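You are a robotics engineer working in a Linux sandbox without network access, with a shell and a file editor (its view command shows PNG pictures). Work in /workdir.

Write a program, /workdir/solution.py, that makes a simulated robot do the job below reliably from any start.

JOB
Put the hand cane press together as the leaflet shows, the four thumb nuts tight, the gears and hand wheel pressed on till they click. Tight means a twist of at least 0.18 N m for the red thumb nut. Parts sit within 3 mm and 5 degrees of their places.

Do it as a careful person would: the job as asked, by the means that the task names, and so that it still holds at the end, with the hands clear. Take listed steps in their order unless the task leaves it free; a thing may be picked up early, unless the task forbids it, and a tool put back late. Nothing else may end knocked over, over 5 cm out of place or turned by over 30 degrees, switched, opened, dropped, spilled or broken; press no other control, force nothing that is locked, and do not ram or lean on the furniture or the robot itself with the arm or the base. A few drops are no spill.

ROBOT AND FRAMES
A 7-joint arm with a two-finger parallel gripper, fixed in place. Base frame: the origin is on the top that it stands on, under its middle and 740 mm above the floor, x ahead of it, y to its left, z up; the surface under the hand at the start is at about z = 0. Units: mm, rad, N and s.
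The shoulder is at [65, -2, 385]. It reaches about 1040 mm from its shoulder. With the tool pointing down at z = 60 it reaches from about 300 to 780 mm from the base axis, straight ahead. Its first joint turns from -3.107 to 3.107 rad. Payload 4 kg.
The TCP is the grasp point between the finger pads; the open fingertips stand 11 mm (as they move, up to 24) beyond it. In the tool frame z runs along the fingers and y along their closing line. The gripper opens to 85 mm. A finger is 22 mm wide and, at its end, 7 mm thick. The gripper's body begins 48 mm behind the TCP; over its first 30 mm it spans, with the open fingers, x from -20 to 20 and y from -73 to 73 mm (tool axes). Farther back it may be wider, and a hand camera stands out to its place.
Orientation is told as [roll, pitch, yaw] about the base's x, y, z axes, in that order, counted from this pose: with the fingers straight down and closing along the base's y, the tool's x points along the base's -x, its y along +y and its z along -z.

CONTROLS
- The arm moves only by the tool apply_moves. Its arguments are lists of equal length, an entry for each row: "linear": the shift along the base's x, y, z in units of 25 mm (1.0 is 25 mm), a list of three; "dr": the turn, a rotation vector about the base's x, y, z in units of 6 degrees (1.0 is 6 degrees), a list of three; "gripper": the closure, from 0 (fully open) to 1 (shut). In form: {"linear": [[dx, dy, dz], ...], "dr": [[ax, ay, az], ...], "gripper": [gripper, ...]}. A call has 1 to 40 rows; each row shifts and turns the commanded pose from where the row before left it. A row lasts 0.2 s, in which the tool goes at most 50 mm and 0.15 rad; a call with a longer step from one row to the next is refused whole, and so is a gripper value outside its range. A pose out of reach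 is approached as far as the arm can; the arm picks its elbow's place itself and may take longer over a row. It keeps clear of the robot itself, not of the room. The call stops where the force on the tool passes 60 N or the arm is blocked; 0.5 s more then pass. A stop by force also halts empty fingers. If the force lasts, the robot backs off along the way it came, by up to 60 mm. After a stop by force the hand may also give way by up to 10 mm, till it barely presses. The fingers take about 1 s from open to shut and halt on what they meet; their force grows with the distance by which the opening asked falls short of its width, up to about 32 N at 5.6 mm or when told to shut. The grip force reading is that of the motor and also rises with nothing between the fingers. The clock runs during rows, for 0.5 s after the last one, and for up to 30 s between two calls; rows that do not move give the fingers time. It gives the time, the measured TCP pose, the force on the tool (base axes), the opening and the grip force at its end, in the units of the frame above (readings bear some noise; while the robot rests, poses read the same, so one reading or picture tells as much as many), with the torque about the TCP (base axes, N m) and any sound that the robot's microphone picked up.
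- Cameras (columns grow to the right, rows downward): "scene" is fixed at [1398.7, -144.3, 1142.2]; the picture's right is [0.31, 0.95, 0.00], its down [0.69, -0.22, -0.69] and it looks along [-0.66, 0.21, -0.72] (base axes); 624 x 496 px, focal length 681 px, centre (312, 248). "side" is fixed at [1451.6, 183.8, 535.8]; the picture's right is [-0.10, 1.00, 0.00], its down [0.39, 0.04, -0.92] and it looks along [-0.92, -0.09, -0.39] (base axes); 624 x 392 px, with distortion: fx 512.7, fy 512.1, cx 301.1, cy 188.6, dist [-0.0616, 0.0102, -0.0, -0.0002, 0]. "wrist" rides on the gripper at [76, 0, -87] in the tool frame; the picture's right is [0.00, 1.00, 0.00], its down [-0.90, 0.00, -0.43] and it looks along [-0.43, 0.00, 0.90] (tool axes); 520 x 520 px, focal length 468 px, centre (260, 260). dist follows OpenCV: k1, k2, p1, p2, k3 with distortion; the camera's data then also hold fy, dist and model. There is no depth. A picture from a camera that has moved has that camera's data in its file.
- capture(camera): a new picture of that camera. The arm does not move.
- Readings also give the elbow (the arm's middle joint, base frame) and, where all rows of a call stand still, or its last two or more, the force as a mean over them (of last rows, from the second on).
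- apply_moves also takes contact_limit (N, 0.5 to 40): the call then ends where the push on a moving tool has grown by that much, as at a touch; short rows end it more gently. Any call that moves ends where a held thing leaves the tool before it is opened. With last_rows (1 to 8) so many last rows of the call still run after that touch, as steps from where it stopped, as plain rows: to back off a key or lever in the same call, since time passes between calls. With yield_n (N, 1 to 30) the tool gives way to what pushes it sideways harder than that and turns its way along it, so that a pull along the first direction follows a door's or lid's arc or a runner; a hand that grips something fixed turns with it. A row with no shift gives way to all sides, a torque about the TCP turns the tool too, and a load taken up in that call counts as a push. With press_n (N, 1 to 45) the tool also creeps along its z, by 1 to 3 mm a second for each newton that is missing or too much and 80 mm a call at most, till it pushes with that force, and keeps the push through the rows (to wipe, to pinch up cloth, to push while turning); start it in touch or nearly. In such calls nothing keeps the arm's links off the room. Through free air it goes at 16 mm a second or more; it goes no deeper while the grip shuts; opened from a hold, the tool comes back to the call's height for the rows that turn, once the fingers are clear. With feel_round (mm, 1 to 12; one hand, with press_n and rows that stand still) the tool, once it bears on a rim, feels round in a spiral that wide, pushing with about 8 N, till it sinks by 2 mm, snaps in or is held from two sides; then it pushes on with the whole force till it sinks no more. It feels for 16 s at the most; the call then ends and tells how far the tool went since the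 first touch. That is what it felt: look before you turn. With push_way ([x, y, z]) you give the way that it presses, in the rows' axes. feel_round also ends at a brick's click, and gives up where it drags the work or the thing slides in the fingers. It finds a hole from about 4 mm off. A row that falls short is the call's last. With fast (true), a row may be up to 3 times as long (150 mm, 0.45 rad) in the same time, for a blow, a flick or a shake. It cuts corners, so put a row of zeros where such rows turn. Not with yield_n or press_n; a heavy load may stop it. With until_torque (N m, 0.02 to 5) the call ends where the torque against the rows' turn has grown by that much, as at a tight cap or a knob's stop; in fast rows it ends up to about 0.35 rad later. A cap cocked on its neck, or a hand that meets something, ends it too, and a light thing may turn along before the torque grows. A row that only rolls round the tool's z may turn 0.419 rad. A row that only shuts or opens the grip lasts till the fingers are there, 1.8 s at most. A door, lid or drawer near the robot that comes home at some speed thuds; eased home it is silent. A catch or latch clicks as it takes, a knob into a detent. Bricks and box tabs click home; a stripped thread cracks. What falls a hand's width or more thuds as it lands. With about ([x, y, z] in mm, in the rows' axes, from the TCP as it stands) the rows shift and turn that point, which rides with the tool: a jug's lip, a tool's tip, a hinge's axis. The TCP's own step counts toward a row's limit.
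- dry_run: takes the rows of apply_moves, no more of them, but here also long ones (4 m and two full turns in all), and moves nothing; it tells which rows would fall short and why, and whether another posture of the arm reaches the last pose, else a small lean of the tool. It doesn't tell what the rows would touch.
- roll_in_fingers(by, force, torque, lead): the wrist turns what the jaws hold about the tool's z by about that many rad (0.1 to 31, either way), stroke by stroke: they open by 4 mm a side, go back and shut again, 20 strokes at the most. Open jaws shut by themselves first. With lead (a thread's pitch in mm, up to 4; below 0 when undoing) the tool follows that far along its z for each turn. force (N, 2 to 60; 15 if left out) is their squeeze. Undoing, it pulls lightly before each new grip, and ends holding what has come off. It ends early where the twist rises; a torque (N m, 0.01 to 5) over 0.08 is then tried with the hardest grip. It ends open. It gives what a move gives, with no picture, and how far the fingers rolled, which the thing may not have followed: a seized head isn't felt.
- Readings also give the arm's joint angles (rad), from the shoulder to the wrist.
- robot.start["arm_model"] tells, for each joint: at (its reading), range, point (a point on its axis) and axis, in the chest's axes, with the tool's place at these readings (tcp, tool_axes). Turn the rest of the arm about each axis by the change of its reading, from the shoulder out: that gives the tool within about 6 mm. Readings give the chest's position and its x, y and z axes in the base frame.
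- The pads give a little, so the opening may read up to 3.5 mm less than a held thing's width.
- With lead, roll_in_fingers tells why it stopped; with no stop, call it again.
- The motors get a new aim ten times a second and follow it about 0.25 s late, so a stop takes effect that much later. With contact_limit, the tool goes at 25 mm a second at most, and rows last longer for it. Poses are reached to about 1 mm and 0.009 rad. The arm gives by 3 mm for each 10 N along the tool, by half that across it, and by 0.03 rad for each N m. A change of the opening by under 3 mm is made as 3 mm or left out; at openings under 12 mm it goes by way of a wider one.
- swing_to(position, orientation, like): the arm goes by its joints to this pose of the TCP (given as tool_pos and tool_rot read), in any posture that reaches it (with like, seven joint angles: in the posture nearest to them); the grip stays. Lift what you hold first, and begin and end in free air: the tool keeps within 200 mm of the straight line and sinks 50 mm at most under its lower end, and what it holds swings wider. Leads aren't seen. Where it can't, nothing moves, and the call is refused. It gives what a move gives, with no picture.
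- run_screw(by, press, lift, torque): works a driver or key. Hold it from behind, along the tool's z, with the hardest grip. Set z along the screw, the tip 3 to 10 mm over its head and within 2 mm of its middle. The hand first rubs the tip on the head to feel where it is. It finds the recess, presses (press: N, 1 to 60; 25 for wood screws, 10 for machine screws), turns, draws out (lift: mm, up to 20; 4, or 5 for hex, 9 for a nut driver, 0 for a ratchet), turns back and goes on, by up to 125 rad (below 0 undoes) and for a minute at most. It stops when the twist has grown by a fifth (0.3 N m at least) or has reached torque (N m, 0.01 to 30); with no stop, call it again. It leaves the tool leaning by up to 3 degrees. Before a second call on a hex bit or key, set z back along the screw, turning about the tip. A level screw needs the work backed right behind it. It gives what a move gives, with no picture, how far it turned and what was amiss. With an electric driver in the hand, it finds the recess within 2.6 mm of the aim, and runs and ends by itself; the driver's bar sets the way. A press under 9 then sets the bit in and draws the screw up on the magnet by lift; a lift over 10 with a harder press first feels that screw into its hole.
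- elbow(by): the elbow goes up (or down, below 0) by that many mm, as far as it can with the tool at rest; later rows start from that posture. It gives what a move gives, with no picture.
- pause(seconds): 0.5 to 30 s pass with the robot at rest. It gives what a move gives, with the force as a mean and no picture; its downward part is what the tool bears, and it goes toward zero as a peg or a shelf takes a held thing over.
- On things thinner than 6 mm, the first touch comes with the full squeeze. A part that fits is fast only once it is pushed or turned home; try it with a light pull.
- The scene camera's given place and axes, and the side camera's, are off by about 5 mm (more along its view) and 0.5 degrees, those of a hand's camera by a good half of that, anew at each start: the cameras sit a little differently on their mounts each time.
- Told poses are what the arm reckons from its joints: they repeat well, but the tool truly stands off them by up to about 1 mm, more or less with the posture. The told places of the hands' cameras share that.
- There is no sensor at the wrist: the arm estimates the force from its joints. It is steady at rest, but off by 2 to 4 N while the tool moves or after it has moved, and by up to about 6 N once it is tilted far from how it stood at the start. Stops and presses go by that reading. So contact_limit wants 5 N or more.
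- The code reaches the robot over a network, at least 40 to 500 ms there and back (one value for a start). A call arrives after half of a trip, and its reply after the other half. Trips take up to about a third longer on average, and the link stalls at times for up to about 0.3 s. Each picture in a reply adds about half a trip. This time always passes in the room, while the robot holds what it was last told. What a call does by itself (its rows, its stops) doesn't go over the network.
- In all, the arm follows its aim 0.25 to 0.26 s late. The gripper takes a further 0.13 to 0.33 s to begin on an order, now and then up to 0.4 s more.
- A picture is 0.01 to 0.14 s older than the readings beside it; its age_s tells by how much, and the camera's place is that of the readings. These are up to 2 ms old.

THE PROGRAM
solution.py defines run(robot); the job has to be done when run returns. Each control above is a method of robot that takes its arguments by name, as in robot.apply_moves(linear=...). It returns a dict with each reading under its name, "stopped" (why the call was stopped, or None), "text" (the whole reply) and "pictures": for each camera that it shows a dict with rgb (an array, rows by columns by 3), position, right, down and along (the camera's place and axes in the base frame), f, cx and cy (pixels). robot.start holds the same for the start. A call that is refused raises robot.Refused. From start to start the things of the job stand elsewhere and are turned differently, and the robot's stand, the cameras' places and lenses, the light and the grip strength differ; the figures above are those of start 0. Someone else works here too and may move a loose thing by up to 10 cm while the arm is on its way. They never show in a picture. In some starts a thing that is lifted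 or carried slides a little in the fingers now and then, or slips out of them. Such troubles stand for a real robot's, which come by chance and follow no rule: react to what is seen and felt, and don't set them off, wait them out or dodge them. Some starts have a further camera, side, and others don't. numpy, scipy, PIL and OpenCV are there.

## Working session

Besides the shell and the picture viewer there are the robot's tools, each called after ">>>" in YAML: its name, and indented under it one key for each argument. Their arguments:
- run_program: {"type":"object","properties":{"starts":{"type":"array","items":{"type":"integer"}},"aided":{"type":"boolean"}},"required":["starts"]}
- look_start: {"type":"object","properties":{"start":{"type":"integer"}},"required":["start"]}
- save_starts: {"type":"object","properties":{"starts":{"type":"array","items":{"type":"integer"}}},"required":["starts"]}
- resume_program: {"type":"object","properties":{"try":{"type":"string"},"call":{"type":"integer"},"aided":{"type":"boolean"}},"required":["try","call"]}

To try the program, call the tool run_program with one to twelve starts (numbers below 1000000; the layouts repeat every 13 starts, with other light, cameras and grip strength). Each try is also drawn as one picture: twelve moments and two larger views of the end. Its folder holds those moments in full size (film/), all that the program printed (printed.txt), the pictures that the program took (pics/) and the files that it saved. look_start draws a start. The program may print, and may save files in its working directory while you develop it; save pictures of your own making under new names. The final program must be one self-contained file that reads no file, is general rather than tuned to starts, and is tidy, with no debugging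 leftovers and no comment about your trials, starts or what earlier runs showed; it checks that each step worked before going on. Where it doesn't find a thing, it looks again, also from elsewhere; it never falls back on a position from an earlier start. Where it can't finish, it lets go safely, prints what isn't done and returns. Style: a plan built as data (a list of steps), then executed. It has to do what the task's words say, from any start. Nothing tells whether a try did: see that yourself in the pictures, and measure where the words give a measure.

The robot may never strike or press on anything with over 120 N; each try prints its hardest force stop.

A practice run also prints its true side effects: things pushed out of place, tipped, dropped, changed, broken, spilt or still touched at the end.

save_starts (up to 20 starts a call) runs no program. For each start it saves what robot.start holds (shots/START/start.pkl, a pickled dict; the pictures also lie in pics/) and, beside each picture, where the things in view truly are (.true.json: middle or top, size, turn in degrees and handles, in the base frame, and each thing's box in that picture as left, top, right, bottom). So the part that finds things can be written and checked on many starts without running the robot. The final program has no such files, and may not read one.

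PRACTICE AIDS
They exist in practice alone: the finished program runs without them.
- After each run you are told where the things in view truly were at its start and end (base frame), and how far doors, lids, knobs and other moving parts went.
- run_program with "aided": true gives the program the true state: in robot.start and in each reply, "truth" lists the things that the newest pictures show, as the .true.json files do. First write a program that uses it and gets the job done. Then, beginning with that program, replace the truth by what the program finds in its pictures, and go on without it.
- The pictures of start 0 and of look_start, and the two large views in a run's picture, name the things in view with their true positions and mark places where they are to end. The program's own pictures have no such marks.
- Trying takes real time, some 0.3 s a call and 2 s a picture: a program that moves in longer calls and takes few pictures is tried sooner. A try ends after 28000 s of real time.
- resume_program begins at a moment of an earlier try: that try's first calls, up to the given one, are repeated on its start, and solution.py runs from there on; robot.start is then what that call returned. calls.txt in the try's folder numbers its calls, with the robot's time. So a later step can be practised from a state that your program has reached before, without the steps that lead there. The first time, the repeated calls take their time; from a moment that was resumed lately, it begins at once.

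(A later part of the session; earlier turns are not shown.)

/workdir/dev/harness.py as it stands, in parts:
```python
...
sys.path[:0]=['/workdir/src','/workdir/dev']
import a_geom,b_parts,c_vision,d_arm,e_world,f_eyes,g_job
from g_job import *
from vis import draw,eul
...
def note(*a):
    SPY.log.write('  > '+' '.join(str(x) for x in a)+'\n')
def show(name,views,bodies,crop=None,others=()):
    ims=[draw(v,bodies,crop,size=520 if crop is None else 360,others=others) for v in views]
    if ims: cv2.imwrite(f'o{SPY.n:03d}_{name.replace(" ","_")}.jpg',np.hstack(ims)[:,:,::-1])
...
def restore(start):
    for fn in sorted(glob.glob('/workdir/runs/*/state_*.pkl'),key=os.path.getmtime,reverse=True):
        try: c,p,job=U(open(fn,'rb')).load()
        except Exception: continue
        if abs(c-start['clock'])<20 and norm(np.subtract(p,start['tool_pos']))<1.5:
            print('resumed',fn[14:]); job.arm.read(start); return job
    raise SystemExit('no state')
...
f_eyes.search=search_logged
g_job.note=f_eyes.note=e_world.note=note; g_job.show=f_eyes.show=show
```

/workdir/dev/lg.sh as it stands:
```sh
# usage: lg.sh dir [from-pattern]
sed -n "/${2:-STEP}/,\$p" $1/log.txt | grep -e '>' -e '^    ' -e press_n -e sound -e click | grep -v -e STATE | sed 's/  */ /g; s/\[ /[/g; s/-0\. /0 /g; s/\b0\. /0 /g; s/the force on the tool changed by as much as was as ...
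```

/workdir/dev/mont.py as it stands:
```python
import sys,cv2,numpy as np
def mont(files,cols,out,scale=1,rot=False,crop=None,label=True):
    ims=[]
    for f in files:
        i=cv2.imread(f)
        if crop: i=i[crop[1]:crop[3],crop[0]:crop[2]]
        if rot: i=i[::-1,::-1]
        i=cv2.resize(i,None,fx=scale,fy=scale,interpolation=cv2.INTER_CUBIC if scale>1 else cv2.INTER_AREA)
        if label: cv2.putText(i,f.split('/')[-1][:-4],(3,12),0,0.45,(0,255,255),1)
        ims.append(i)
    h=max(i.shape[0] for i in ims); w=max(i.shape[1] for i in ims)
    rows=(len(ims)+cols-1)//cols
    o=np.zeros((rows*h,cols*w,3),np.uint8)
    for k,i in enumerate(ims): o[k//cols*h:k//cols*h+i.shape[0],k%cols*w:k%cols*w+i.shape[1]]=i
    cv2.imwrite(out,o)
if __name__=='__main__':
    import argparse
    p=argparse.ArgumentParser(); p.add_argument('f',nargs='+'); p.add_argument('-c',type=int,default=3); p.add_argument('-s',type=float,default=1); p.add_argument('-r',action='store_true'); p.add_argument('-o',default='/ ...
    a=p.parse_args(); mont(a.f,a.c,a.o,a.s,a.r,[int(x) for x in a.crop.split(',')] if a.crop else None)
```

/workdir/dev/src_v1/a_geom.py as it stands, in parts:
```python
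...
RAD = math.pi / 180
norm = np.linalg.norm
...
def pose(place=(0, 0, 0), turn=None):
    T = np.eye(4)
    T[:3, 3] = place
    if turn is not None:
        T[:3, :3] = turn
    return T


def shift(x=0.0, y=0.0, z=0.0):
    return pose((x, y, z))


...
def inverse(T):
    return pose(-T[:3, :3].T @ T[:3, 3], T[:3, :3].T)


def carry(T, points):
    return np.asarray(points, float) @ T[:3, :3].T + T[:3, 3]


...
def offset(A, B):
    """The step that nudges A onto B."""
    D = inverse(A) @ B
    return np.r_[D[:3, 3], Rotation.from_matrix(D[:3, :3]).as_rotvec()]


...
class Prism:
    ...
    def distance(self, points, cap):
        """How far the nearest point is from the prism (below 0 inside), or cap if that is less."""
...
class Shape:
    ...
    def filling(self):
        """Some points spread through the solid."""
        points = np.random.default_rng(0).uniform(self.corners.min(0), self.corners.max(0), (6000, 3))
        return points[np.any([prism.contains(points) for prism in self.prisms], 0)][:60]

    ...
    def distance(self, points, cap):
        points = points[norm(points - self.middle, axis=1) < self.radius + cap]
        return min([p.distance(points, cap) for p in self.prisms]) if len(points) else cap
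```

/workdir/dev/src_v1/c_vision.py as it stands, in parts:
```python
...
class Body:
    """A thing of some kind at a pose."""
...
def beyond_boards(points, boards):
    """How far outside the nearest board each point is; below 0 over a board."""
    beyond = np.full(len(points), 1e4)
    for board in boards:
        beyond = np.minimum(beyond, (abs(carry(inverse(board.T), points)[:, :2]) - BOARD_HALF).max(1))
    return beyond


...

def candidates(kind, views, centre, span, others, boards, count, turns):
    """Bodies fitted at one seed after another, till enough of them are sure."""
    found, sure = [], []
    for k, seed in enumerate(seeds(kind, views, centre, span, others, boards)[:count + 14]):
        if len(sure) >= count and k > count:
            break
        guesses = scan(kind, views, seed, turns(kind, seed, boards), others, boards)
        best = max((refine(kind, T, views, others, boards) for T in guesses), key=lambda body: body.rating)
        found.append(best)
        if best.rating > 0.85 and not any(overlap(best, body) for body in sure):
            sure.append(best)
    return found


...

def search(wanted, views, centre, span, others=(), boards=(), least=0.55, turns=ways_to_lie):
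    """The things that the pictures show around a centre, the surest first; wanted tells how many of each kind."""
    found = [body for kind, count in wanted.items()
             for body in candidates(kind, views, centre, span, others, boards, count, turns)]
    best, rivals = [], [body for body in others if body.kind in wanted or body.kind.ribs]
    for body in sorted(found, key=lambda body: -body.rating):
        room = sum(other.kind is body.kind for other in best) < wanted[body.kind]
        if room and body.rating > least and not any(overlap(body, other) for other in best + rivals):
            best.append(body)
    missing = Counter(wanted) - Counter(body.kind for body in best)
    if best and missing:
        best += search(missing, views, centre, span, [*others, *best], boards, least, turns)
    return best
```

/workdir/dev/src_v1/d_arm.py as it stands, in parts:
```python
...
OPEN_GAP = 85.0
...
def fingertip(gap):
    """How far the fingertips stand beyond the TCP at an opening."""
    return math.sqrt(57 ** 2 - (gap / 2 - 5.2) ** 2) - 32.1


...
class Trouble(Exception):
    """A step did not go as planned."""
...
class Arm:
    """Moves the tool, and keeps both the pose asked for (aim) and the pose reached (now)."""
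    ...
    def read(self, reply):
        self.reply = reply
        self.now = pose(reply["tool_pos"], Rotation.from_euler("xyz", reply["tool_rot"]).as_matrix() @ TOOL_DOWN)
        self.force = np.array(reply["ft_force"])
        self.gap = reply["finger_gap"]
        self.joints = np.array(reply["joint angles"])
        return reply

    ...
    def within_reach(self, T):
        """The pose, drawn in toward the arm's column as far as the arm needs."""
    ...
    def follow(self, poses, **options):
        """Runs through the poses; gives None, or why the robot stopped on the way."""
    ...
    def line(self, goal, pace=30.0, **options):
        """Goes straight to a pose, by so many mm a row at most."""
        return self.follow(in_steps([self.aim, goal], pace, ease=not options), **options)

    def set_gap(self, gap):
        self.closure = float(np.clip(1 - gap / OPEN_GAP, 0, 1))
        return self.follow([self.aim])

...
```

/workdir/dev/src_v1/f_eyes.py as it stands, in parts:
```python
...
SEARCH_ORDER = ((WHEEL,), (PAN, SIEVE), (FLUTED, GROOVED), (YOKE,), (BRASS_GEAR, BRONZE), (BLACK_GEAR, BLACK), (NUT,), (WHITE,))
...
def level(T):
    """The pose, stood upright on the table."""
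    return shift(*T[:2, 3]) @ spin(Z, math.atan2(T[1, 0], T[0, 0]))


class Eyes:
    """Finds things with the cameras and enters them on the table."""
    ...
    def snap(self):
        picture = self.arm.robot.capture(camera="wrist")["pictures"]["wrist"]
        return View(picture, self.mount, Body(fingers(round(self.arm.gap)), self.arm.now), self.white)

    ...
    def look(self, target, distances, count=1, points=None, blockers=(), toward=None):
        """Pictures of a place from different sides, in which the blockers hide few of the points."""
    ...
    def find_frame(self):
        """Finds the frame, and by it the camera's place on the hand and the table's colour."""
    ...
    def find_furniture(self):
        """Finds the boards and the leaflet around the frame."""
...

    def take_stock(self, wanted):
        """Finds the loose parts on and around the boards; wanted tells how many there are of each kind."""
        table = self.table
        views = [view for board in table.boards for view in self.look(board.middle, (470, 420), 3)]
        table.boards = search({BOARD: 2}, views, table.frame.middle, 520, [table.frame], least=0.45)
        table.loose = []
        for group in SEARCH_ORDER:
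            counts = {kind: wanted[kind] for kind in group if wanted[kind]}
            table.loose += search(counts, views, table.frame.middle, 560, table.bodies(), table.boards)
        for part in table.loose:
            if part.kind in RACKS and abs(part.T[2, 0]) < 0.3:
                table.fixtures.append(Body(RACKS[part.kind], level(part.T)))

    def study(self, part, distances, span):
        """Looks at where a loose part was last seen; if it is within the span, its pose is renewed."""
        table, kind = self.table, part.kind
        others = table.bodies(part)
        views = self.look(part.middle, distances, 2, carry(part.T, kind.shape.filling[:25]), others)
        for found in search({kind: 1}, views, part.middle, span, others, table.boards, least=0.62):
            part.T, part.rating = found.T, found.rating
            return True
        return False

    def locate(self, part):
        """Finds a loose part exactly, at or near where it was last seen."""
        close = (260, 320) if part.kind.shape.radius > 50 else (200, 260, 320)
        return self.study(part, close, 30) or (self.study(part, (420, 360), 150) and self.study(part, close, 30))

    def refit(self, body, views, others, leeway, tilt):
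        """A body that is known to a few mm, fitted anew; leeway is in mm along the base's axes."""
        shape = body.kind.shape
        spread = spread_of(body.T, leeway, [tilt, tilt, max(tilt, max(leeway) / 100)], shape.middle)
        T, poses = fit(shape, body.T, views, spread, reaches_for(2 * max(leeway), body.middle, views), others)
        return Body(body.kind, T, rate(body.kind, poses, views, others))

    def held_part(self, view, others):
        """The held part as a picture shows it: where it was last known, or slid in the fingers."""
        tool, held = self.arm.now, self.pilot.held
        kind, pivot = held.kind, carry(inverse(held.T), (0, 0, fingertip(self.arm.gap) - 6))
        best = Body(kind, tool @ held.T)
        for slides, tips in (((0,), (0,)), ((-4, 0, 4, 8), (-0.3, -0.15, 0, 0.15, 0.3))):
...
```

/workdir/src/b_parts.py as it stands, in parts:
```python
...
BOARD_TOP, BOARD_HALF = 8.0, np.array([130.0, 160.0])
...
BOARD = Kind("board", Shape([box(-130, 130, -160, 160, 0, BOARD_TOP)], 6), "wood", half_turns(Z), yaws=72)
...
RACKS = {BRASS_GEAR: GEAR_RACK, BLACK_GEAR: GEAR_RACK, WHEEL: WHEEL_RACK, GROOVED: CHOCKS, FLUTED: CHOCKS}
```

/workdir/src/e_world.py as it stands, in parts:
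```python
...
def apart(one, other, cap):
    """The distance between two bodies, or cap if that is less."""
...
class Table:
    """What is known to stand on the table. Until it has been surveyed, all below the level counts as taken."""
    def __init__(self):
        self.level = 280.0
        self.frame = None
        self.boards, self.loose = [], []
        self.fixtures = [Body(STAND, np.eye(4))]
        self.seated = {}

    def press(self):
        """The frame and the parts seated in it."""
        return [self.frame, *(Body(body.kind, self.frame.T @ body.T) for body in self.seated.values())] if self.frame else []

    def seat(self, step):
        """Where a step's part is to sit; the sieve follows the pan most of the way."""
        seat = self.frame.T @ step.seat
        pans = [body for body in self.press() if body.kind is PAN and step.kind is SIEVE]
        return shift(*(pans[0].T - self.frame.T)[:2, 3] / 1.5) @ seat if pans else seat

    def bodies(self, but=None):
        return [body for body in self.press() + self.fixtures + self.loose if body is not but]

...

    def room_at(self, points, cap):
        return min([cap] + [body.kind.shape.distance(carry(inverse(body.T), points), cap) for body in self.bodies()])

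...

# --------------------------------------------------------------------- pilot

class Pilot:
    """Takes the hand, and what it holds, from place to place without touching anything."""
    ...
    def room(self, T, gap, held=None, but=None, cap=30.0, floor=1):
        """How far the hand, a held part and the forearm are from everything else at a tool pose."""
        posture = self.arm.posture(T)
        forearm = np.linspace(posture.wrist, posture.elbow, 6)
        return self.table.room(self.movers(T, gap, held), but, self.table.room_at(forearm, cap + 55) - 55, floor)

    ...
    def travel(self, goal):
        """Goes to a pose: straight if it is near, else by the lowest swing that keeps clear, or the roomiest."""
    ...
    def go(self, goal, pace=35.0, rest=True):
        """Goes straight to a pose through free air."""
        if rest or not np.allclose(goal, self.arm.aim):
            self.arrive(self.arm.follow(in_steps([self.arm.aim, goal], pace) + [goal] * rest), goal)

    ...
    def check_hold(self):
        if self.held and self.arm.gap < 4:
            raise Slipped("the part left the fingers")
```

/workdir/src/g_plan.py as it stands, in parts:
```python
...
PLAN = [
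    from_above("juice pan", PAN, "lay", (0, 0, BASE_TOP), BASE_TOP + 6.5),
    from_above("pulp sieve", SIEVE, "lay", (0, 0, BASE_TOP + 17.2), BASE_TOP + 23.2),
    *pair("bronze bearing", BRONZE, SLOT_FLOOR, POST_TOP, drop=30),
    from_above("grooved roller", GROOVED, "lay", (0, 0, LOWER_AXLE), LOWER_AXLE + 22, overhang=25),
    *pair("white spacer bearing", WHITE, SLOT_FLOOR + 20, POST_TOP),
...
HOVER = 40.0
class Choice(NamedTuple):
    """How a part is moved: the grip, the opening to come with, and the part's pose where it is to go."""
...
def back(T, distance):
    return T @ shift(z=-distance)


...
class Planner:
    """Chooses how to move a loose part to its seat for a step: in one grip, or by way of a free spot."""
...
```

```bash
cd /workdir && python3 - <<'EOF'
p='/workdir/src/e_world.py'; s=open(p).read()
a=s.index("    def room_at"); b=s.index("# --------------------------------------------------------------------- pilot")
s=s[:a]+'''    def room_at(self, points, cap, but=None):
        return min([cap] + [body.kind.shape.distance(carry(inverse(body.T), points), cap) for body in self.bodies(but)])

    def free_spots(self, part):
        """Level places on or between the boards where a part can be set down, each with the room left round it."""
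        radius = part.kind.shape.radius
        corners = np.vstack([carry(body.T, body.kind.shape.corners) for body in [self.frame, *self.boards]])[:, :2]
        outline = cv2.convexHull(np.float32(corners))
        for x, y in itertools.product(*map(np.arange, corners.min(0), corners.max(0), (25, 25))):
            column = np.array([(x, y, z) for z in (10, 50, 100)])
            beyond = beyond_boards(column, self.boards)[0]
            if cv2.pointPolygonTest(outline, (x, y), True) > radius + 15 and not -radius - 10 < beyond < radius + 30:
                room = self.room_at(column, radius + 70, part) - radius
                if room > 12:
                    yield np.array([x, y, BOARD_TOP * (beyond < 0)]), room


'''+s[b:]
s=s.replace("self.table.room_at(forearm, cap + 55) - 55","self.table.room_at(forearm, cap + 55, but) - 55")
open(p,'w').write(s)

p='/workdir/src/c_vision.py'; s=open(p).read()
s=s.replace('''def candidates(kind, views, centre, span, others, boards, count, turns):''','''def candidates(kind, views, centre, span, others, boards, count, turns, patience):''')
s=s.replace("[:count + 14]","[:count + patience]")
s=s.replace("least=0.55, turns=ways_to_lie):","least=0.55, turns=ways_to_lie, patience=14):")
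s=s.replace("others, boards, count, turns)]","others, boards, count, turns, patience)]")
s=s.replace("[*others, *best], boards, least, turns)","[*others, *best], boards, least, turns, patience)")
open(p,'w').write(s)

p='/workdir/src/f_eyes.py'; s=open(p).read()
a=s.index("    def take_stock"); b=s.index("    def refit(")
s=s[:a]+'''    def take_stock(self, wanted):
        """Finds the loose parts on and around the boards; wanted tells how many there are of each kind."""
        table = self.table
        views = [view for board in table.boards for view in self.look(board.middle, (470, 420), 3)]
        table.boards = [self.refit(board, views, table.press(), [5, 5, 1], 0.002) for board in table.boards]
        table.loose = []
        for group in SEARCH_ORDER:
            counts = {kind: wanted[kind] for kind in group if wanted[kind]}
            table.loose += search(counts, views, table.frame.middle, 560, table.bodies(), table.boards)
        for part in table.loose:
            rack = Body(RACKS.get(part.kind), level(part.T))
            if rack.kind and abs(part.T[2, 0]) < 0.3 and part.kind not in table.racked:
                table.racked.add(part.kind)
                table.fixtures.append(rack)

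    def study(self, part, distances, span):
        """Looks at where a loose part was last seen; if it is within the span, its pose is renewed."""
        table, kind = self.table, part.kind
        others = table.bodies(part)
        views = self.look(part.middle, distances, 2, carry(part.T, kind.shape.filling[:25]), others)
        for found in search({kind: 1}, views, part.middle, span, others, table.boards, least=0.62):
            part.T, part.rating = found.T, found.rating
            self.review_neighbours(part, views)
            return True
        return False

    def review_neighbours(self, part, views):
        """Looks whether a loose part that is not seen in its place has come to lie next to this one."""
        table = self.table
        near = [body for body in table.loose if body is not part and norm(body.middle - part.middle) < 200]
        unseen = [body for body in near if self.refit(body, views, table.bodies(body), [1.5, 1.5, 1], 0.02).rating < 0.6]
        others = [body for body in table.bodies() if body not in unseen]
        for found in search(Counter(body.kind for body in unseen), views, part.middle, 90, others, table.boards, least=0.8, patience=1):
            body = min((body for body in unseen if body.kind is found.kind), key=lambda body: norm(body.middle - found.middle))
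            body.T = found.T
            unseen.remove(body)

    def locate(self, part):
        """Finds a loose part exactly, at or near where it was last seen."""
        close = (260, 320) if part.kind.shape.radius > 50 else (200, 260, 320)
        if not (self.study(part, close, 30) or (self.study(part, (420, 360), 150) and self.study(part, close, 30))):
            raise Trouble("the part is not to be seen")

'''+s[b:]
s=s.replace("        table.boards = [self.refit(board, views, table.press(), [5, 5, 1], 0.002) for board in table.boards]\n","        table.boards = search({BOARD: 2}, views, table.frame.middle, 520, [table.frame], least=0.45)\n")
open(p,'w').write(s)
p='/workdir/src/e_world.py'; s=open(p).read()
s=s.replace("        self.seated = {}\n","        self.seated, self.racked = {}, set()\n")
open(p,'w').write(s)
EOF
cat > src/h_job.py <<'EOF'
from g_plan import *  # part

# ----------------------------------------------------------------------- job

ATTEMPTS = 6
AWKWARD = 5.0


class Job:
    """Carries out the steps."""

    def __init__(self, robot):
        self.arm, self.table = Arm(robot), Table()
        self.pilot = Pilot(self.arm, self.table)
        self.eyes = Eyes(self.pilot)

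    def survey(self):
        self.eyes.find_frame()
        self.eyes.find_furniture()
        self.eyes.take_stock(self.wanted())

    def wanted(self):
        return Counter(step.kind for step in PLAN if step.name not in self.table.seated)

    def mount(self, step):
        choice = self.fetch(step)
        getattr(self, step.method)(step, choice.target)
        self.check(step, choice.target)

    # Taking a part and setting it down

    def fetch(self, step):
        """Takes a part in a grip with which it can be mounted, by way of free spots if need be."""
        parts = [part for part in self.table.loose if part.kind is step.kind]
        if not parts:
            raise Trouble("the part is not to be seen")
        part = min(parts, key=lambda part: Planner(self.pilot, part, step).direct().cost)
        for _ in range(5):
            self.arm.set_gap(OPEN_GAP)
            self.eyes.locate(part)
            planner = Planner(self.pilot, part, step)
            direct = planner.direct()
            relay = planner.relay() if direct.cost > AWKWARD else Choice(math.inf)
            note("choice", round(direct.cost, 2), round(relay.cost, 2))
            if direct.cost < relay.cost + 2:
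                self.pick(part, direct)
                return direct
            if relay.grip:
                self.pick(part, relay)
                self.set_down(part, relay.target)
            else:
                self.make_room(part)
        raise Trouble("the part cannot be gripped for mounting")

    def make_room(self, part):
        """Moves the nearest loose part that can be moved out of the way."""
        for other in sorted(self.table.loose, key=lambda other: apart(part, other, 100)):
            if other is not part and apart(part, other, 100) < 70:
                self.eyes.locate(other)
                relay = Planner(self.pilot, other, step_for(other)).relay()
                if relay.grip:
                    self.pick(other, relay)
                    return self.set_down(other, relay.target)
        raise Trouble("the part cannot be gripped")

    def pick(self, part, choice):
        arm, pilot, table = self.arm, self.pilot, self.table
        note("pick", round(choice.gap), round(choice.grip.cost, 1), (part.T @ choice.grip.T)[:3, 2].round(2), (inverse(self.table.frame.T) @ choice.target @ choice.grip.T)[:3, 2].round(2))
        arm.set_gap(choice.gap)
        pilot.travel(back(part.T @ choice.grip.T, HOVER))
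        seen = self.eyes.refit(part, [self.eyes.snap()], table.bodies(part), [1, 1, 0.5], 0.015)
        note("hover", round(seen.rating, 2), offset(part.T, seen.T).round(2))
        if seen.rating < 0.55:
            raise Trouble("the part is no longer where it was")
        part.T = seen.T
        T = part.T @ choice.grip.T
        pilot.go(back(T, 20), rest=False)
        if arm.line(T, 5, contact_limit=9) and offset(arm.now, T)[2] > 2.5:
            pilot.go(back(T, HOVER))
            raise Trouble("the fingers met something")
        arm.set_gap(0)
        note("gripped", arm.gap, choice.grip.width, offset(T, arm.now).round(2))
        if abs(arm.gap - choice.grip.width + 1) > 3.5:
            arm.set_gap(choice.gap)
            pilot.go(back(T, HOVER))
            raise Trouble("the grip is not on the part")
        table.loose.remove(part)
        pilot.held = Body(part.kind, inverse(arm.now) @ part.T)
        pilot.held.T[1, 3] = inverse(choice.grip.T)[1, 3]
        pilot.go(arm.within_reach(shift(z=45) @ T), 15)

    def let_go(self, spare=5.0):
        self.pilot.held = None
        self.arm.set_gap(self.arm.gap + 1 + 2 * spare)

    def set_down(self, part, target):
        """Sets the held part down on the table."""
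        arm, pilot = self.arm, self.pilot
        pilot.travel(arm.within_reach(shift(z=28) @ target @ inverse(pilot.held.T)))
        view = self.eyes.snap()
        seen = self.eyes.held_part(view, self.table.bodies())
        note("carried", round(seen.rating, 2), offset(self.arm.now @ pilot.held.T, seen.T).round(2))
        show("carried", [view], [seen])
        held = inverse(arm.now) @ seen.T if seen.rating > 0.6 else pilot.held.T
        home = target @ inverse(held)
        pilot.go(shift(z=18) @ home, rest=False)
        stopped = arm.line(shift(z=-0.5) @ home, 4, contact_limit=6)
        note("down", stopped, offset(home, arm.now).round(1))
        pilot.check_hold()
        part.T = arm.now @ held
        self.table.loose.append(part)
        self.let_go()
        pilot.go(back(arm.aim, HOVER), 15)

    # Mounting a part

    def sight(self, step, target):
        """The tool pose that has the held part in its seat, from a picture of both it and the frame."""
        table, pilot = self.table, self.pilot
        view = self.eyes.snap()
        held = self.eyes.held_part(view, table.press())
        frame = self.eyes.refit(table.frame, [view], table.press()[1:] + [held], [1.2, 1.2, 0.5], 0.002)
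        note("sight", round(held.rating, 2), offset(self.arm.now @ pilot.held.T, held.T).round(2), round(frame.rating, 2), offset(table.frame.T, frame.T).round(3))
        show("sight", [view], [held, frame], others=[held] + table.press()[1:])
        pilot.held = Body(held.kind, inverse(self.arm.now) @ held.T)
        return frame.T @ inverse(table.frame.T) @ target @ inverse(pilot.held.T)

    def bring(self, step, target):
        """Brings the held part to where it enters its guides; gives the tool pose that has it in its seat."""
        out = self.table.frame.T[:3, :3] @ step.out
        self.pilot.travel(pose(out * step.clear) @ target @ inverse(self.pilot.held.T))
        home = self.sight(step, target)
        self.pilot.go(pose(out * step.clear) @ home, rest=False)
        self.pilot.go(pose(out * (step.lead + 5)) @ home, 15)
        return self.sight(step, target), out

    def enter(self, step, home, out):
        """Moves the held part into its guides, feeling for them if it has to."""
        arm, held = self.arm, self.pilot.held
        overhang = home[:3, :3] @ (fingertip(arm.gap) * Z - held.middle)
        entry = pose(0.02 * (overhang - out * (overhang @ out))) @ home
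        self.pilot.go(pose(out * (step.lead + 2.5)) @ entry)
        note("entry", offset(pose(out * (step.lead + 2.5)) @ entry, arm.now).round(2))
        stopped = arm.line(pose(out * max(step.lead - 8, 2)) @ entry, 3, contact_limit=7)
        short = (arm.now[:3, 3] - home[:3, 3]) @ out
        note("entered", stopped, round(short, 1), "lead", step.lead)
        if stopped and short > step.lead - 2.5:
            arm.follow([arm.aim] * 3, press_n=8, feel_round=3, push_way=(-out).tolist())
            short = (arm.now[:3, 3] - home[:3, 3]) @ out
            note("felt", round(short, 1), offset(home, arm.now).round(2))
            if short > step.lead - 2.5:
                raise Trouble("the part does not go in")
            return pose(-short * out) @ arm.now
        return home

    def lay(self, step, target):
        """Lowers the held part into its seat and lets go."""
        arm = self.arm
        home, out = self.bring(step, target)
        home = self.enter(step, home, out)
        depth = next(depth for depth in np.arange(-2, step.clear, 2.0)
                     if self.pilot.room(pose(out * depth) @ home, arm.gap + 10, cap=3) > 1.5 or depth >= step.drop)
        stopped = arm.line(pose(out * depth) @ home, 5, contact_limit=7)
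        note("laid", depth, stopped, offset(home, arm.now).round(2), arm.force)
        self.let_go()
        self.pilot.go(pose(out * step.clear) @ home)

    def check(self, step, target):
        """Looks whether a part is in its seat, and enters it there."""
        table, eyes = self.table, self.eyes
        part, others = Body(step.kind, target), table.press()
        self.arm.set_gap(OPEN_GAP)
        table.seated[step.name] = Body(step.kind, inverse(table.frame.T) @ target)
        views = eyes.look(part.middle, (240, 300, 360), 2, carry(target, step.kind.shape.lifted[::7]), others)
        frame = eyes.refit(table.frame, views, table.press()[1:], [2, 2, 0.5], 0.002)
        part = eyes.refit(part, views, others, [2, 2, 2], 0.03)
        miss = offset(inverse(table.frame.T) @ target, inverse(frame.T) @ part.T)
        note("check", round(part.rating, 2), miss[:3].round(1), (miss[3:] / RAD).round(1), "frame", round(frame.rating, 2), offset(table.frame.T, frame.T).round(3))
        show("check", views, [part], part, others)
        table.frame.T = level(frame.T)
        table.seated[step.name] = Body(step.kind, inverse(frame.T) @ part.T)
        if part.rating < 0.5 or norm(miss[:3]) > 2.7:
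            print(step.name, "not in its seat", miss.round(2), part.rating)


def step_for(part):
    return next(step for step in PLAN if step.kind is part.kind)
EOF
python3 - <<'EOF'
p='/workdir/dev/harness.py'; s=open(p).read()
s=s.replace("f_eyes,g_job\nfrom g_job import *","f_eyes,g_plan,h_job\nfrom h_job import *\nsys.modules['g_job']=h_job")
s=s.replace("g_job.note=f_eyes.note=e_world.note=note; g_job.show=f_eyes.show=show","h_job.note=f_eyes.note=e_world.note=note; h_job.show=f_eyes.show=show")
s=s.replace("job.arm.read(start); return job","job.arm.read(start); upgrade(job); return job")
s+='''
def upgrade(job):
    t=job.table
    if not hasattr(t,'racked'): t.racked=set(RACKS)
    if t.seated and not all(k in [s.name for s in PLAN] for k in t.seated): t.seated={s.name:b for s,b in zip(PLAN,t.seated.values())}
'''
open(p,'w').write(s)
EOF
cp dev/s_dev.py solution.py; grep -n STATE runs/016_start10/log.txt | tail -2; grep -B1 'STATE 06' runs/016_start10/log.txt | cut -c1-120; sed -n 278,284p runs/016_start10/calls.txt
```

```text
251:  > STATE 05
301:  > STATE 06
#228 t590.6 apply_moves 1  p[373.7, -364.1, 237.4] f[1.8, 0.1, -1.5] gap85.2/0.0 J-0.012,1.192  {'mean force': [1.8, 0.1
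  > STATE 06
278 588.6 s swing_to
279 589.5 s apply_moves
280 589.6 s capture
281 590.6 s apply_moves
282 591.4 s apply_moves
283 594.2 s swing_to
284 595.6 s apply_moves
```

>>> resume_program:
  try: "016_start10"
  call: 281

```text
start 10: the program crashed; ended at 1055 s after 230 calls; force stops 0; side effects: cp yoke0 is still touched; picture: runs/017_start10/film.png
truly, at the start (base frame, mm): green cane press frame middle [410.0, -361.0, 95.0], turned -169.0 degrees; steel juice pan middle [-1.0, -276.0, 20.0], turned -79.0 degrees; pulp sieve middle [177.0, -270.0, 19.0], turned 0.0 degrees; bronze bearing middle [5.0, -395.0, 18.0], turned 0.0 degrees; white spacer bearing middle [60.0, -395.0, 31.0], turned 0.0 degrees; black pressure bearing middle [164.0, -355.0, 27.0], turned -178.0 degrees; green yoke middle [168.0, -430.0, 14.0], turned 0.0 degrees; bronze bearing middle [5.0, -470.0, 18.0], turned 0.0 degrees; white spacer bearing middle [60.0, -470.0, 31.0], turned 0.0 degrees; black pressure bearing middle [115.0, -470.0, 27.0], turned 0.0 degrees; green yoke middle [18.0, -528.0, 11.0], turned 110.0 degrees; grooved short roller middle [683.0, -305.0, 30.0], turned 89.0 degrees; fluted long roller middle [693.0, -230.0, 30.0], turned 91.0 degrees; red thumb nut middle [566.0, -341.0, 16.0], turned 89.0 degrees; red thumb nut middle [542.0, -511.0, 8.0], turned -97.0 degrees; red thumb nut middle [593.0, -526.0, 9.0], turned -16.0 degrees
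truly, at the end (base frame, mm): green cane press frame middle [409.0, -361.0, 95.0], turned -169.0 degrees; steel juice pan middle [410.0, -360.0, 28.0], turned 11.0 degrees; pulp sieve middle [411.0, -361.0, 44.0], turned 11.0 degrees; bronze bearing middle [472.0, -349.0, 75.0], turned -169.0 degrees; white spacer bearing middle [472.0, -349.0, 133.0], turned 11.0 degrees; black pressure bearing middle [472.0, -349.0, 178.0], turned 11.0 degrees; green yoke middle [479.0, -351.0, 202.0], turned 10.0 degrees; bronze bearing middle [4.0, -470.0, 18.0], turned 0.0 degrees; white spacer bearing middle [171.0, -258.0, 27.0], turned 49.0 degrees; black pressure bearing middle [346.0, -373.0, 162.0], turned 11.0 degrees; green yoke middle [346.0, -373.0, 186.0], turned -169.0 degrees; grooved short roller middle [400.0, -363.0, 89.0], turned -4.0 degrees; fluted long roller middle [388.0, -364.0, 132.0], turned 3.0 degrees; red thumb nut middle [566.0, -341.0, 16.0], turned 89.0 degrees; red thumb nut middle [542.0, -511.0, 8.0], turned -97.0 degrees; red thumb nut middle [593.0, -526.0, 9.0], turned -16.0 degrees
resumed 016_start10/state_228_06.pkl
white spacer bearing on the far side not in its seat [ 0.55  0.44 -0.67  0.01  0.01  0.05] 0.3982391236762288
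yoke on the drive side not in its seat [-0.31 -0.11 10.34 -0.02  0.01  0.  ] 0.8005683186795125
Traceback (most recent call last):
  File "solution.py", line 14, in run
    job.mount(step)
    ~~~~~~~~~^^^^^^
  File "/workdir/src/h_job.py", line 27, in mount
    getattr(self, step.method)(step, choice.target)
    ~~~~~~~~~~~~~~~~~~~~~~~~~~^^^^^^^^^^^^^^^^^^^^^
  File "/workdir/src/h_job.py", line 160, in lay
    home = self.enter(step, home, out)
  File "/workdir/src/h_job.py", line 152, in enter
    raise Trouble("the part does not go in")
d_arm.Trouble: the part does not go in
```

View /workdir/runs/017_start10/film.png

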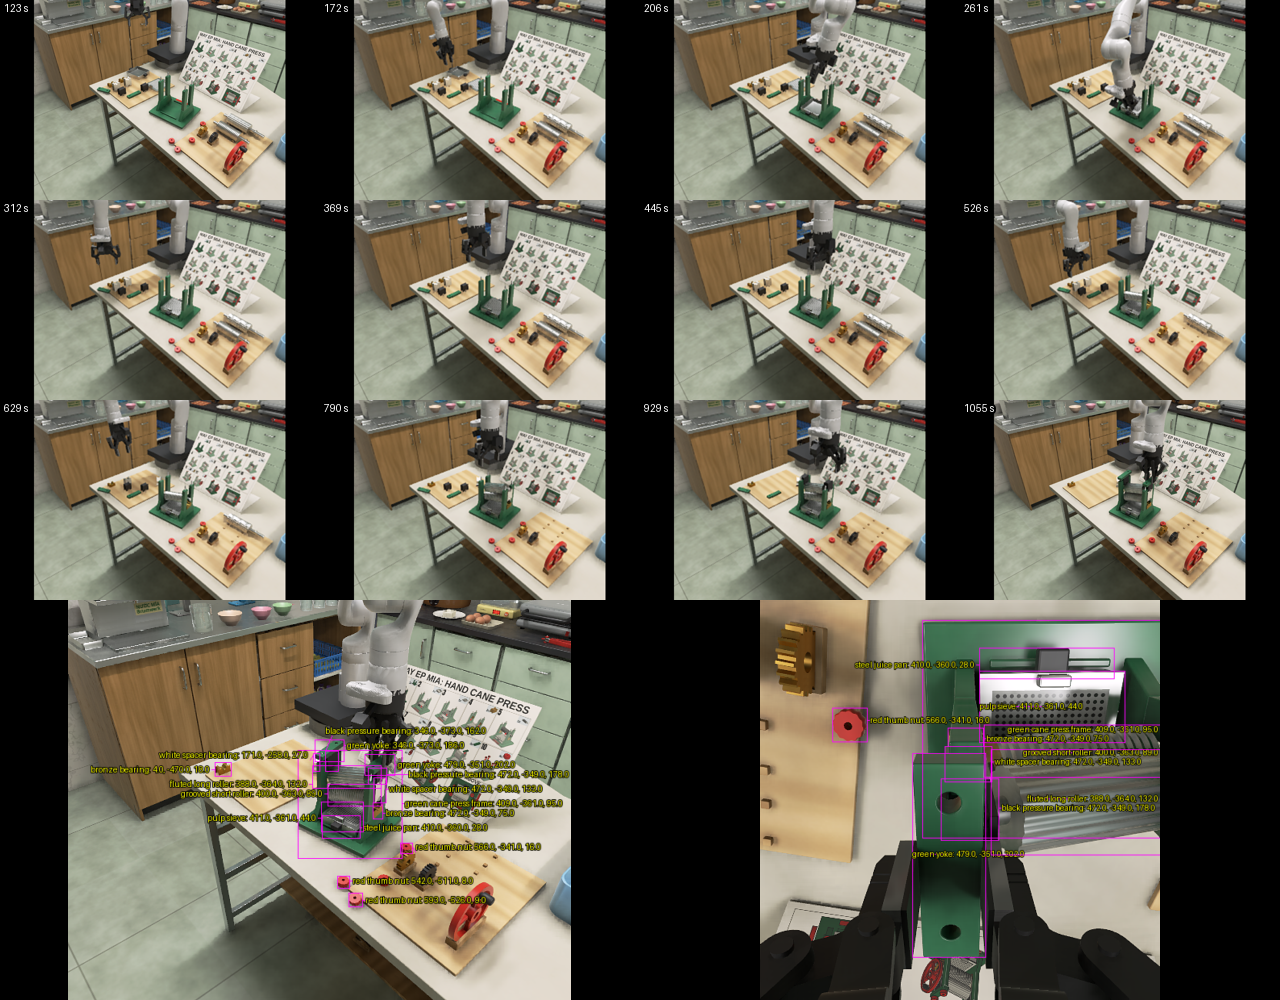

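```bash
cd /workdir && bash dev/lg.sh runs/017_start10 STEP 190; ls runs/017_start10/*.jpg | xargs -n1 basename | tr '\n' ' '
```

```text
 > STEP white spacer bearing on the far side
 > search [('white spacer bearing', 0.97, [59.5, -395.6, 8.2, -0.2, 0.1, 0.1])] 0.6s
 > search [('black pressure bearing', 1.06, [96.1, -420.9, 8.4, -0.1, 0.1, 5.1])] 1.3s
 > choice inf 1.9
 > pick 56 1.0 [0.26 0 -0.97] [-0.08 0.25 -0.97]
 > hover 1.02 [-0.2 0.2 0.2 0 0 0 ]
 > gripped 37.9 37.7 [-0.04 -0.24 0.15 0 0 0 ]
 > carried 0.95 [1.34 0.71 -4. 0 -0.02 0 ]
 > down stopped in row 5: TOUCH [2.2 -0.8 -6.3 0 0 0 ]
 > search [('white spacer bearing', 0.93, [630.0, -313.8, 8.7, -0.1, -0.0, 120.6])] 0.6s
 > search ('NONE', []) 0.0s
 > choice 0.26 inf
 > pick 40 0.0 [0 0 -1.] [0 0 -1.]
 > hover 1.02 [-0.15 0.17 -0.05 0 0 0 ]
 > gripped 22.1 21.8 [0.31 0.28 0.17 0 0 0 ]
 > sight 0.86 [-0.47 -0.49 -0.08 0 0 0 ] 0.97 [-0.169 -0.275 0.585 0 0.001 -0.007]
 > sight 0.83 [0.2 0.3 -0.17 0 0 0 ] 1.02 [-0.09 -0.288 0.427 0.001 0.001 -0.006]
 > entry [0.06 0.4 -0.13 0 0 0 ]
 > entered None 75.7 lead 83.89999999999999
 > laid -2.0 stopped in row 12: TOUCH [0.37 -0.13 -25.83 0 0 0 ] [-0.2 -0.2 -1.2]
 > check 0.4 [0.6 0.4 -0.7] [0.3 0.7 2.9] frame 0.74 [0.441 -0.421 0.054 0.001 0 -0.007]
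 > STEP fluted roller
 > search [('fluted roller', 1.01, [675.6, -230.0, 30.2, 0.0, 0.0, 0.1])] 1.0s
 > search ('NONE', []) 0.0s
 > choice 0.0 inf
 > pick 62 0.0 [0 0 -1.] [0 0 -1.]
 > hover 0.96 [-0.2 0.26 -0.12 0 0 0 ]
 > gripped 43.6 43.6 [-0.28 0.17 -0.27 0 0 0 ]
 > sight 1.0 [0.11 -0.12 -1.68 0 0 0 ] 1.07 [0.158 0.083 0.143 0.002 0.001 0 ]
 > sight 1.01 [-0.11 0.26 0.03 0 0.01 0 ] 0.96 [-0.141 0.217 -0.029 0.001 0.001 0 ]
 > entry [0.78 -0.82 -1.65 0 -0.01 0 ]
 > entered None 17.5 lead 22.0
 > laid -2.0 stopped in row 4: TOUCH [1.55 0.24 -8.74 0 -0.01 0 ] [-2.5 0.6 -2.5]
 > check 0.62 [1.1 -1.1 -0.6] [-0.3 0.5 -1.3] frame 0.94 [-0.106 -0.1 0.142 0.001 0.001 0.001]
 > STEP black pressure bearing on the drive side
 > search [('black pressure bearing', 1.14, [96.1, -421.3, 8.1, -0.2, 0.2, 5.0])] 0.7s
 > search ('NONE', []) 0.0s
 > choice 0.5 inf
 > pick 40 0.4 [-0.02 0.17 -0.99] [0 -0.17 -0.98]
 > hover 1.1 [0.5 0.04 0.3 0 0 0 ]
 > gripped 22.1 21.8 [0.22 0.22 -0.28 0 0 0 ]
 > sight 1.07 [0 0.39 -0.64 -0.01 0.01 0 ] 0.6 [0.049 -0.032 0.612 0 0 0.003]
 > sight 1.05 [0.36 -0.16 -0.1 0 0 0 ] 0.47 [-0.118 0.271 0.658 0 0 0.003]
 > entry [0.58 0.18 -0.27 0.01 0 0 ]
 > entered None 29.7 lead 37.89999999999998
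 > laid -2.0 stopped in row 6: TOUCH [-3.42 -0.05 -14.59 0 0 0 ] [2.2 1.3 1.5]
 > check 0.74 [0.2 1.2 0.4] [1.4 -1.5 -0.1] frame 0.62 [0.185 0.067 0.051 0.001 0 -0.001]
 > STEP black pressure bearing on the far side
 > search [('black pressure bearing', 1.05, [164.0, -355.8, 8.5, -0.1, 0.0, 2.5])] 0.8s
 > search ('NONE', []) 0.0s
 > choice 0.65 inf
 > pick 40 0.4 [-0.01 0.17 -0.99] [0 0.17 -0.98]
 > hover 1.09 [0.62 0.24 -0.1 0 0 0 ]
 > gripped 22.1 21.8 [-0.52 -0.62 0.48 0 0 0 ]
 > sight 1.01 [0 -0.46 -2.29 0 0 0 ] 0.89 [-0.224 -0.727 0.249 -0.001 0.001 0 ]
 > sight 0.96 [0.38 0.37 -0.67 0 0 0 ] 0.67 [0.306 0.201 0.291 0 -0.001 0.005]
 > entry [-0.53 -0.5 -0.26 0 0 0 ]
 > entered None 30.0 lead 37.89999999999998
 > laid -2.0 stopped in row 3: TOUCH [-4.83 0.05 -28.74 0 0 0 ] [0.6 0 -0.9]
 > check 0.7 [0.1 -0.5 -1.7] [-0.4 1.2 1.9] frame 0.58 [-0.049 -0.121 0.132 0.001 0.001 0 ]
 > STEP yoke on the drive side
 > search [('yoke', 0.76, [24.9, -524.9, 6.0, -4.3, -10.9, 110.4])] 3.2s
 > search ('NONE', ['yoke']) 2.2s
 > choice 1.12 inf
 > pick 40 0.0 [0.01 0.2 -0.98] [0 0 -1.]
 > hover 0.77 [-0.31 0.1 0.65 0 0.01 0 ]
 > gripped 22.1 21.6 [0.15 -0.28 -0.67 0 0 0 ]
 > sight 1.19 [0.2 6.71 -3.04 -0.06 0 0 ] 1.02 [0.154 0.2 0.139 0.001 -0.001 0.001]
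 > sight 1.17 [-0.52 -0.03 -0.03 0 0 0 ] 0.99 [-0.223 0.041 0.336 0.001 -0.002 0 ]
 > entry [0.37 0.08 0.28 0 0 0 ]
 > entered None 15.4 lead 21.30000000000001
 > laid -2.0 stopped in row 3: TOUCH [0.86 -0.43 -15.32 0 0 0 ] [0.6 1.3 -1.9]
 > check 0.8 [-0.3 -0.1 10.3] [-0.9 0.4 0.2] frame 0.55 [0.125 -0.165 0.029 0 -0.001 0 ]
 > STEP yoke on the far side
 > search [('yoke', 1.16, [168.1, -430.5, 8.1, 0.1, 0.1, 0.2])] 0.5s
 > search ('NONE', []) 0.0s
 > choice 0.69 inf
 > pick 40 0.0 [0 0 -1.] [0 0 -1.]
 > hover 1.24 [0.06 0.02 0.65 -0.02 0 0 ]
 > gripped 22.1 21.6 [-0.06 -0.39 0.25 0 0 0 ]
 > sight 1.18 [0.1 -0.13 -0.08 0.01 0 0 ] 1.09 [-0.684 0.428 0.006 0.001 0 0 ]
 > sight 1.19 [0.21 0.04 0.02 0 0 0 ] 1.06 [-0.851 0.439 -0.147 0.002 0.001 0 ]
 > entry [0.73 -1.63 -5.57 0.01 0 0 ]
 > entered stopped in row 4: TOUCH 30.3 lead 21.30000000000001
#230 t1055.5 apply_moves 3 {'press_n': 8, 'feel_round': 3, 'push_way': [-0.0, -0.0, -1.0000000000000002]} p[478.7, -350.5, 224.5] f[1.0, 3.2, 5.0] gap22.1/35.8 J0.038,-0.66 {'mean force': [1
 
 > felt 29.2 [3.46 -5.44 -29.15 0.01 0 0.01]
o009_white_spacer_bearing.jpg o009_yoke.jpg o023_carried.jpg o034_white_spacer_bearing.jpg o047_sight.jpg o050_sight.jpg o062_check.jpg o070_fluted_roller.jpg o082_sight.jpg o085_sight.jpg o096_check.jpg o105_black_pressure_bearing.jpg o118_sight.jpg o121_sight.jpg o132_check.jpg o141_black_pressure_bearing.jpg o152_sight.jpg o155_sight.jpg o166_check.jpg o175_yoke.jpg o188_sight.jpg o191_sight.jpg o202_check.jpg o211_yoke.jpg o224_sight.jpg o227_sight.jpg 
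```

```bash
cd /workdir && bash dev/lg.sh runs/016_start10 STEP 170 | grep -e STEP -e laid -e check -e sight; python3 dev/mont.py runs/017_start10/o0{62,96}_check.jpg runs/017_start10/o1{32,66}_check.jpg runs/016_start10/o{116,153,189,227}_check.jpg -c 2
```

```text
 > STEP juice pan
 > sight 0.83 [-0.31 0.4 0.63 0 0 0 ] 0.94 [-0.419 -0.418 0.02 0.001 0.001 -0.002]
 > sight 0.82 [0.66 0.9 0.04 0 0 0 ] 1.03 [-0.259 -0.472 0.291 0.002 0.003 -0.004]
 > laid -2.0 stopped in row 1: TOUCH [1.06 -0.17 -2.3 0 0 0 ] [0.7 -0.5 0.7]
 > check 0.9 [-0.4 -0.5 0.4] [0.1 -0.2 -0.3] frame 0.99 [-0.252 0.021 -0.016 0 -0.001 0 ]
 > STEP pulp sieve
 > sight 0.92 [0.6 0.08 -1.1 -0.01 0 0 ] 0.86 [-0.323 -0.437 -0.169 0.001 0.001 -0.003]
 > sight 1.03 [-0.36 -0.78 -1.6 -0.06 0 0 ] 0.96 [-0.004 -0.398 -0.324 -0.001 0 0 ]
 > laid 0.0 None [-0.32 -0.04 -2.27 0 0 0 ] [3.1 -0.2 0.8]
 > check 1.02 [0.8 -0.9 1.1] [-0.4 -0.1 0 ] frame 1.02 [0.468 -0.269 -0.009 0 0.001 0 ]
 > STEP bronze bearing, drive side
 > sight 1.14 [-0.06 -0.18 -0.07 0.01 0 0 ] 0.98 [-0.096 0.064 0.504 0.002 -0.001 0.001]
 > sight 1.14 [0.1 -0.12 0.09 -0.01 0 0 ] 0.97 [-0.375 0.321 0.501 0.001 -0.001 0.001]
 > laid 24.0 None [0.34 -0.08 -24.64 0 0 0 ] [1.5 0.5 -1.2]
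 > check 1.11 [-0.1 0.4 0.6] [0.4 -0.4 0.4] frame 1.03 [-0.224 0.02 0.065 0.001 0 0 ]
 > STEP bronze bearing, far side
 > sight 1.16 [0.35 -1.19 -2.67 -0.01 0 0 ] 1.0 [0.039 -0.134 0.309 0 0.001 0.001]
 > sight 1.16 [0.03 0.13 -0.3 0.01 0 0 ] 1.0 [0.029 -0.2 0.348 -0.001 0.002 0 ]
 > laid 22.0 None [-0.28 0.65 -21.39 0 0 0 ] [0.9 2.1 -1.2]
 > check 1.1 [0.4 -0.2 1. ] [0.2 -0.2 0.9] frame 0.98 [-0.177 0.099 0.045 0.001 -0.001 -0.001]
 > STEP grooved roller
 > sight 0.94 [-0.42 -0.26 -0.21 0 0 0 ] 1.0 [0.041 0.186 0.18 0.001 0.001 0.001]
 > sight 0.97 [0.08 -0.09 0.46 0.01 0 0 ] 0.85 [0.015 0.167 -0.155 0 0.001 0 ]
 > laid -2.0 stopped in row 4: TOUCH [0.32 0.11 -2.03 0 0 0 ] [1.2 0.7 -6.6]
 > check 0.9 [0.2 0.6 0.9] [-0.1 0.2 0.1] frame 0.99 [-0.054 -0.186 0.063 0 -0.001 0.001]
 > STEP white spacer bearing, drive side
 > sight 0.81 [0.47 -0.31 -5.25 0 0 0 ] 0.97 [-0.027 0.155 0.18 0.001 -0.001 0 ]
 > sight 0.83 [0.21 -0.39 0.03 0 0 0 ] 0.99 [0.002 0.754 0.332 0.001 -0.001 0 ]
 > laid -2.0 stopped in row 16: TOUCH [-0.19 -0.02 -0.63 0 0 0 ] [0.8 0.2 -0.1]
 > check 0.94 [0.1 -0.3 1.8] [0.1 -0.3 0.1] frame 0.85 [0.25 0.201 0.101 0.001 0 0 ]
 > STEP white spacer bearing, far side
```

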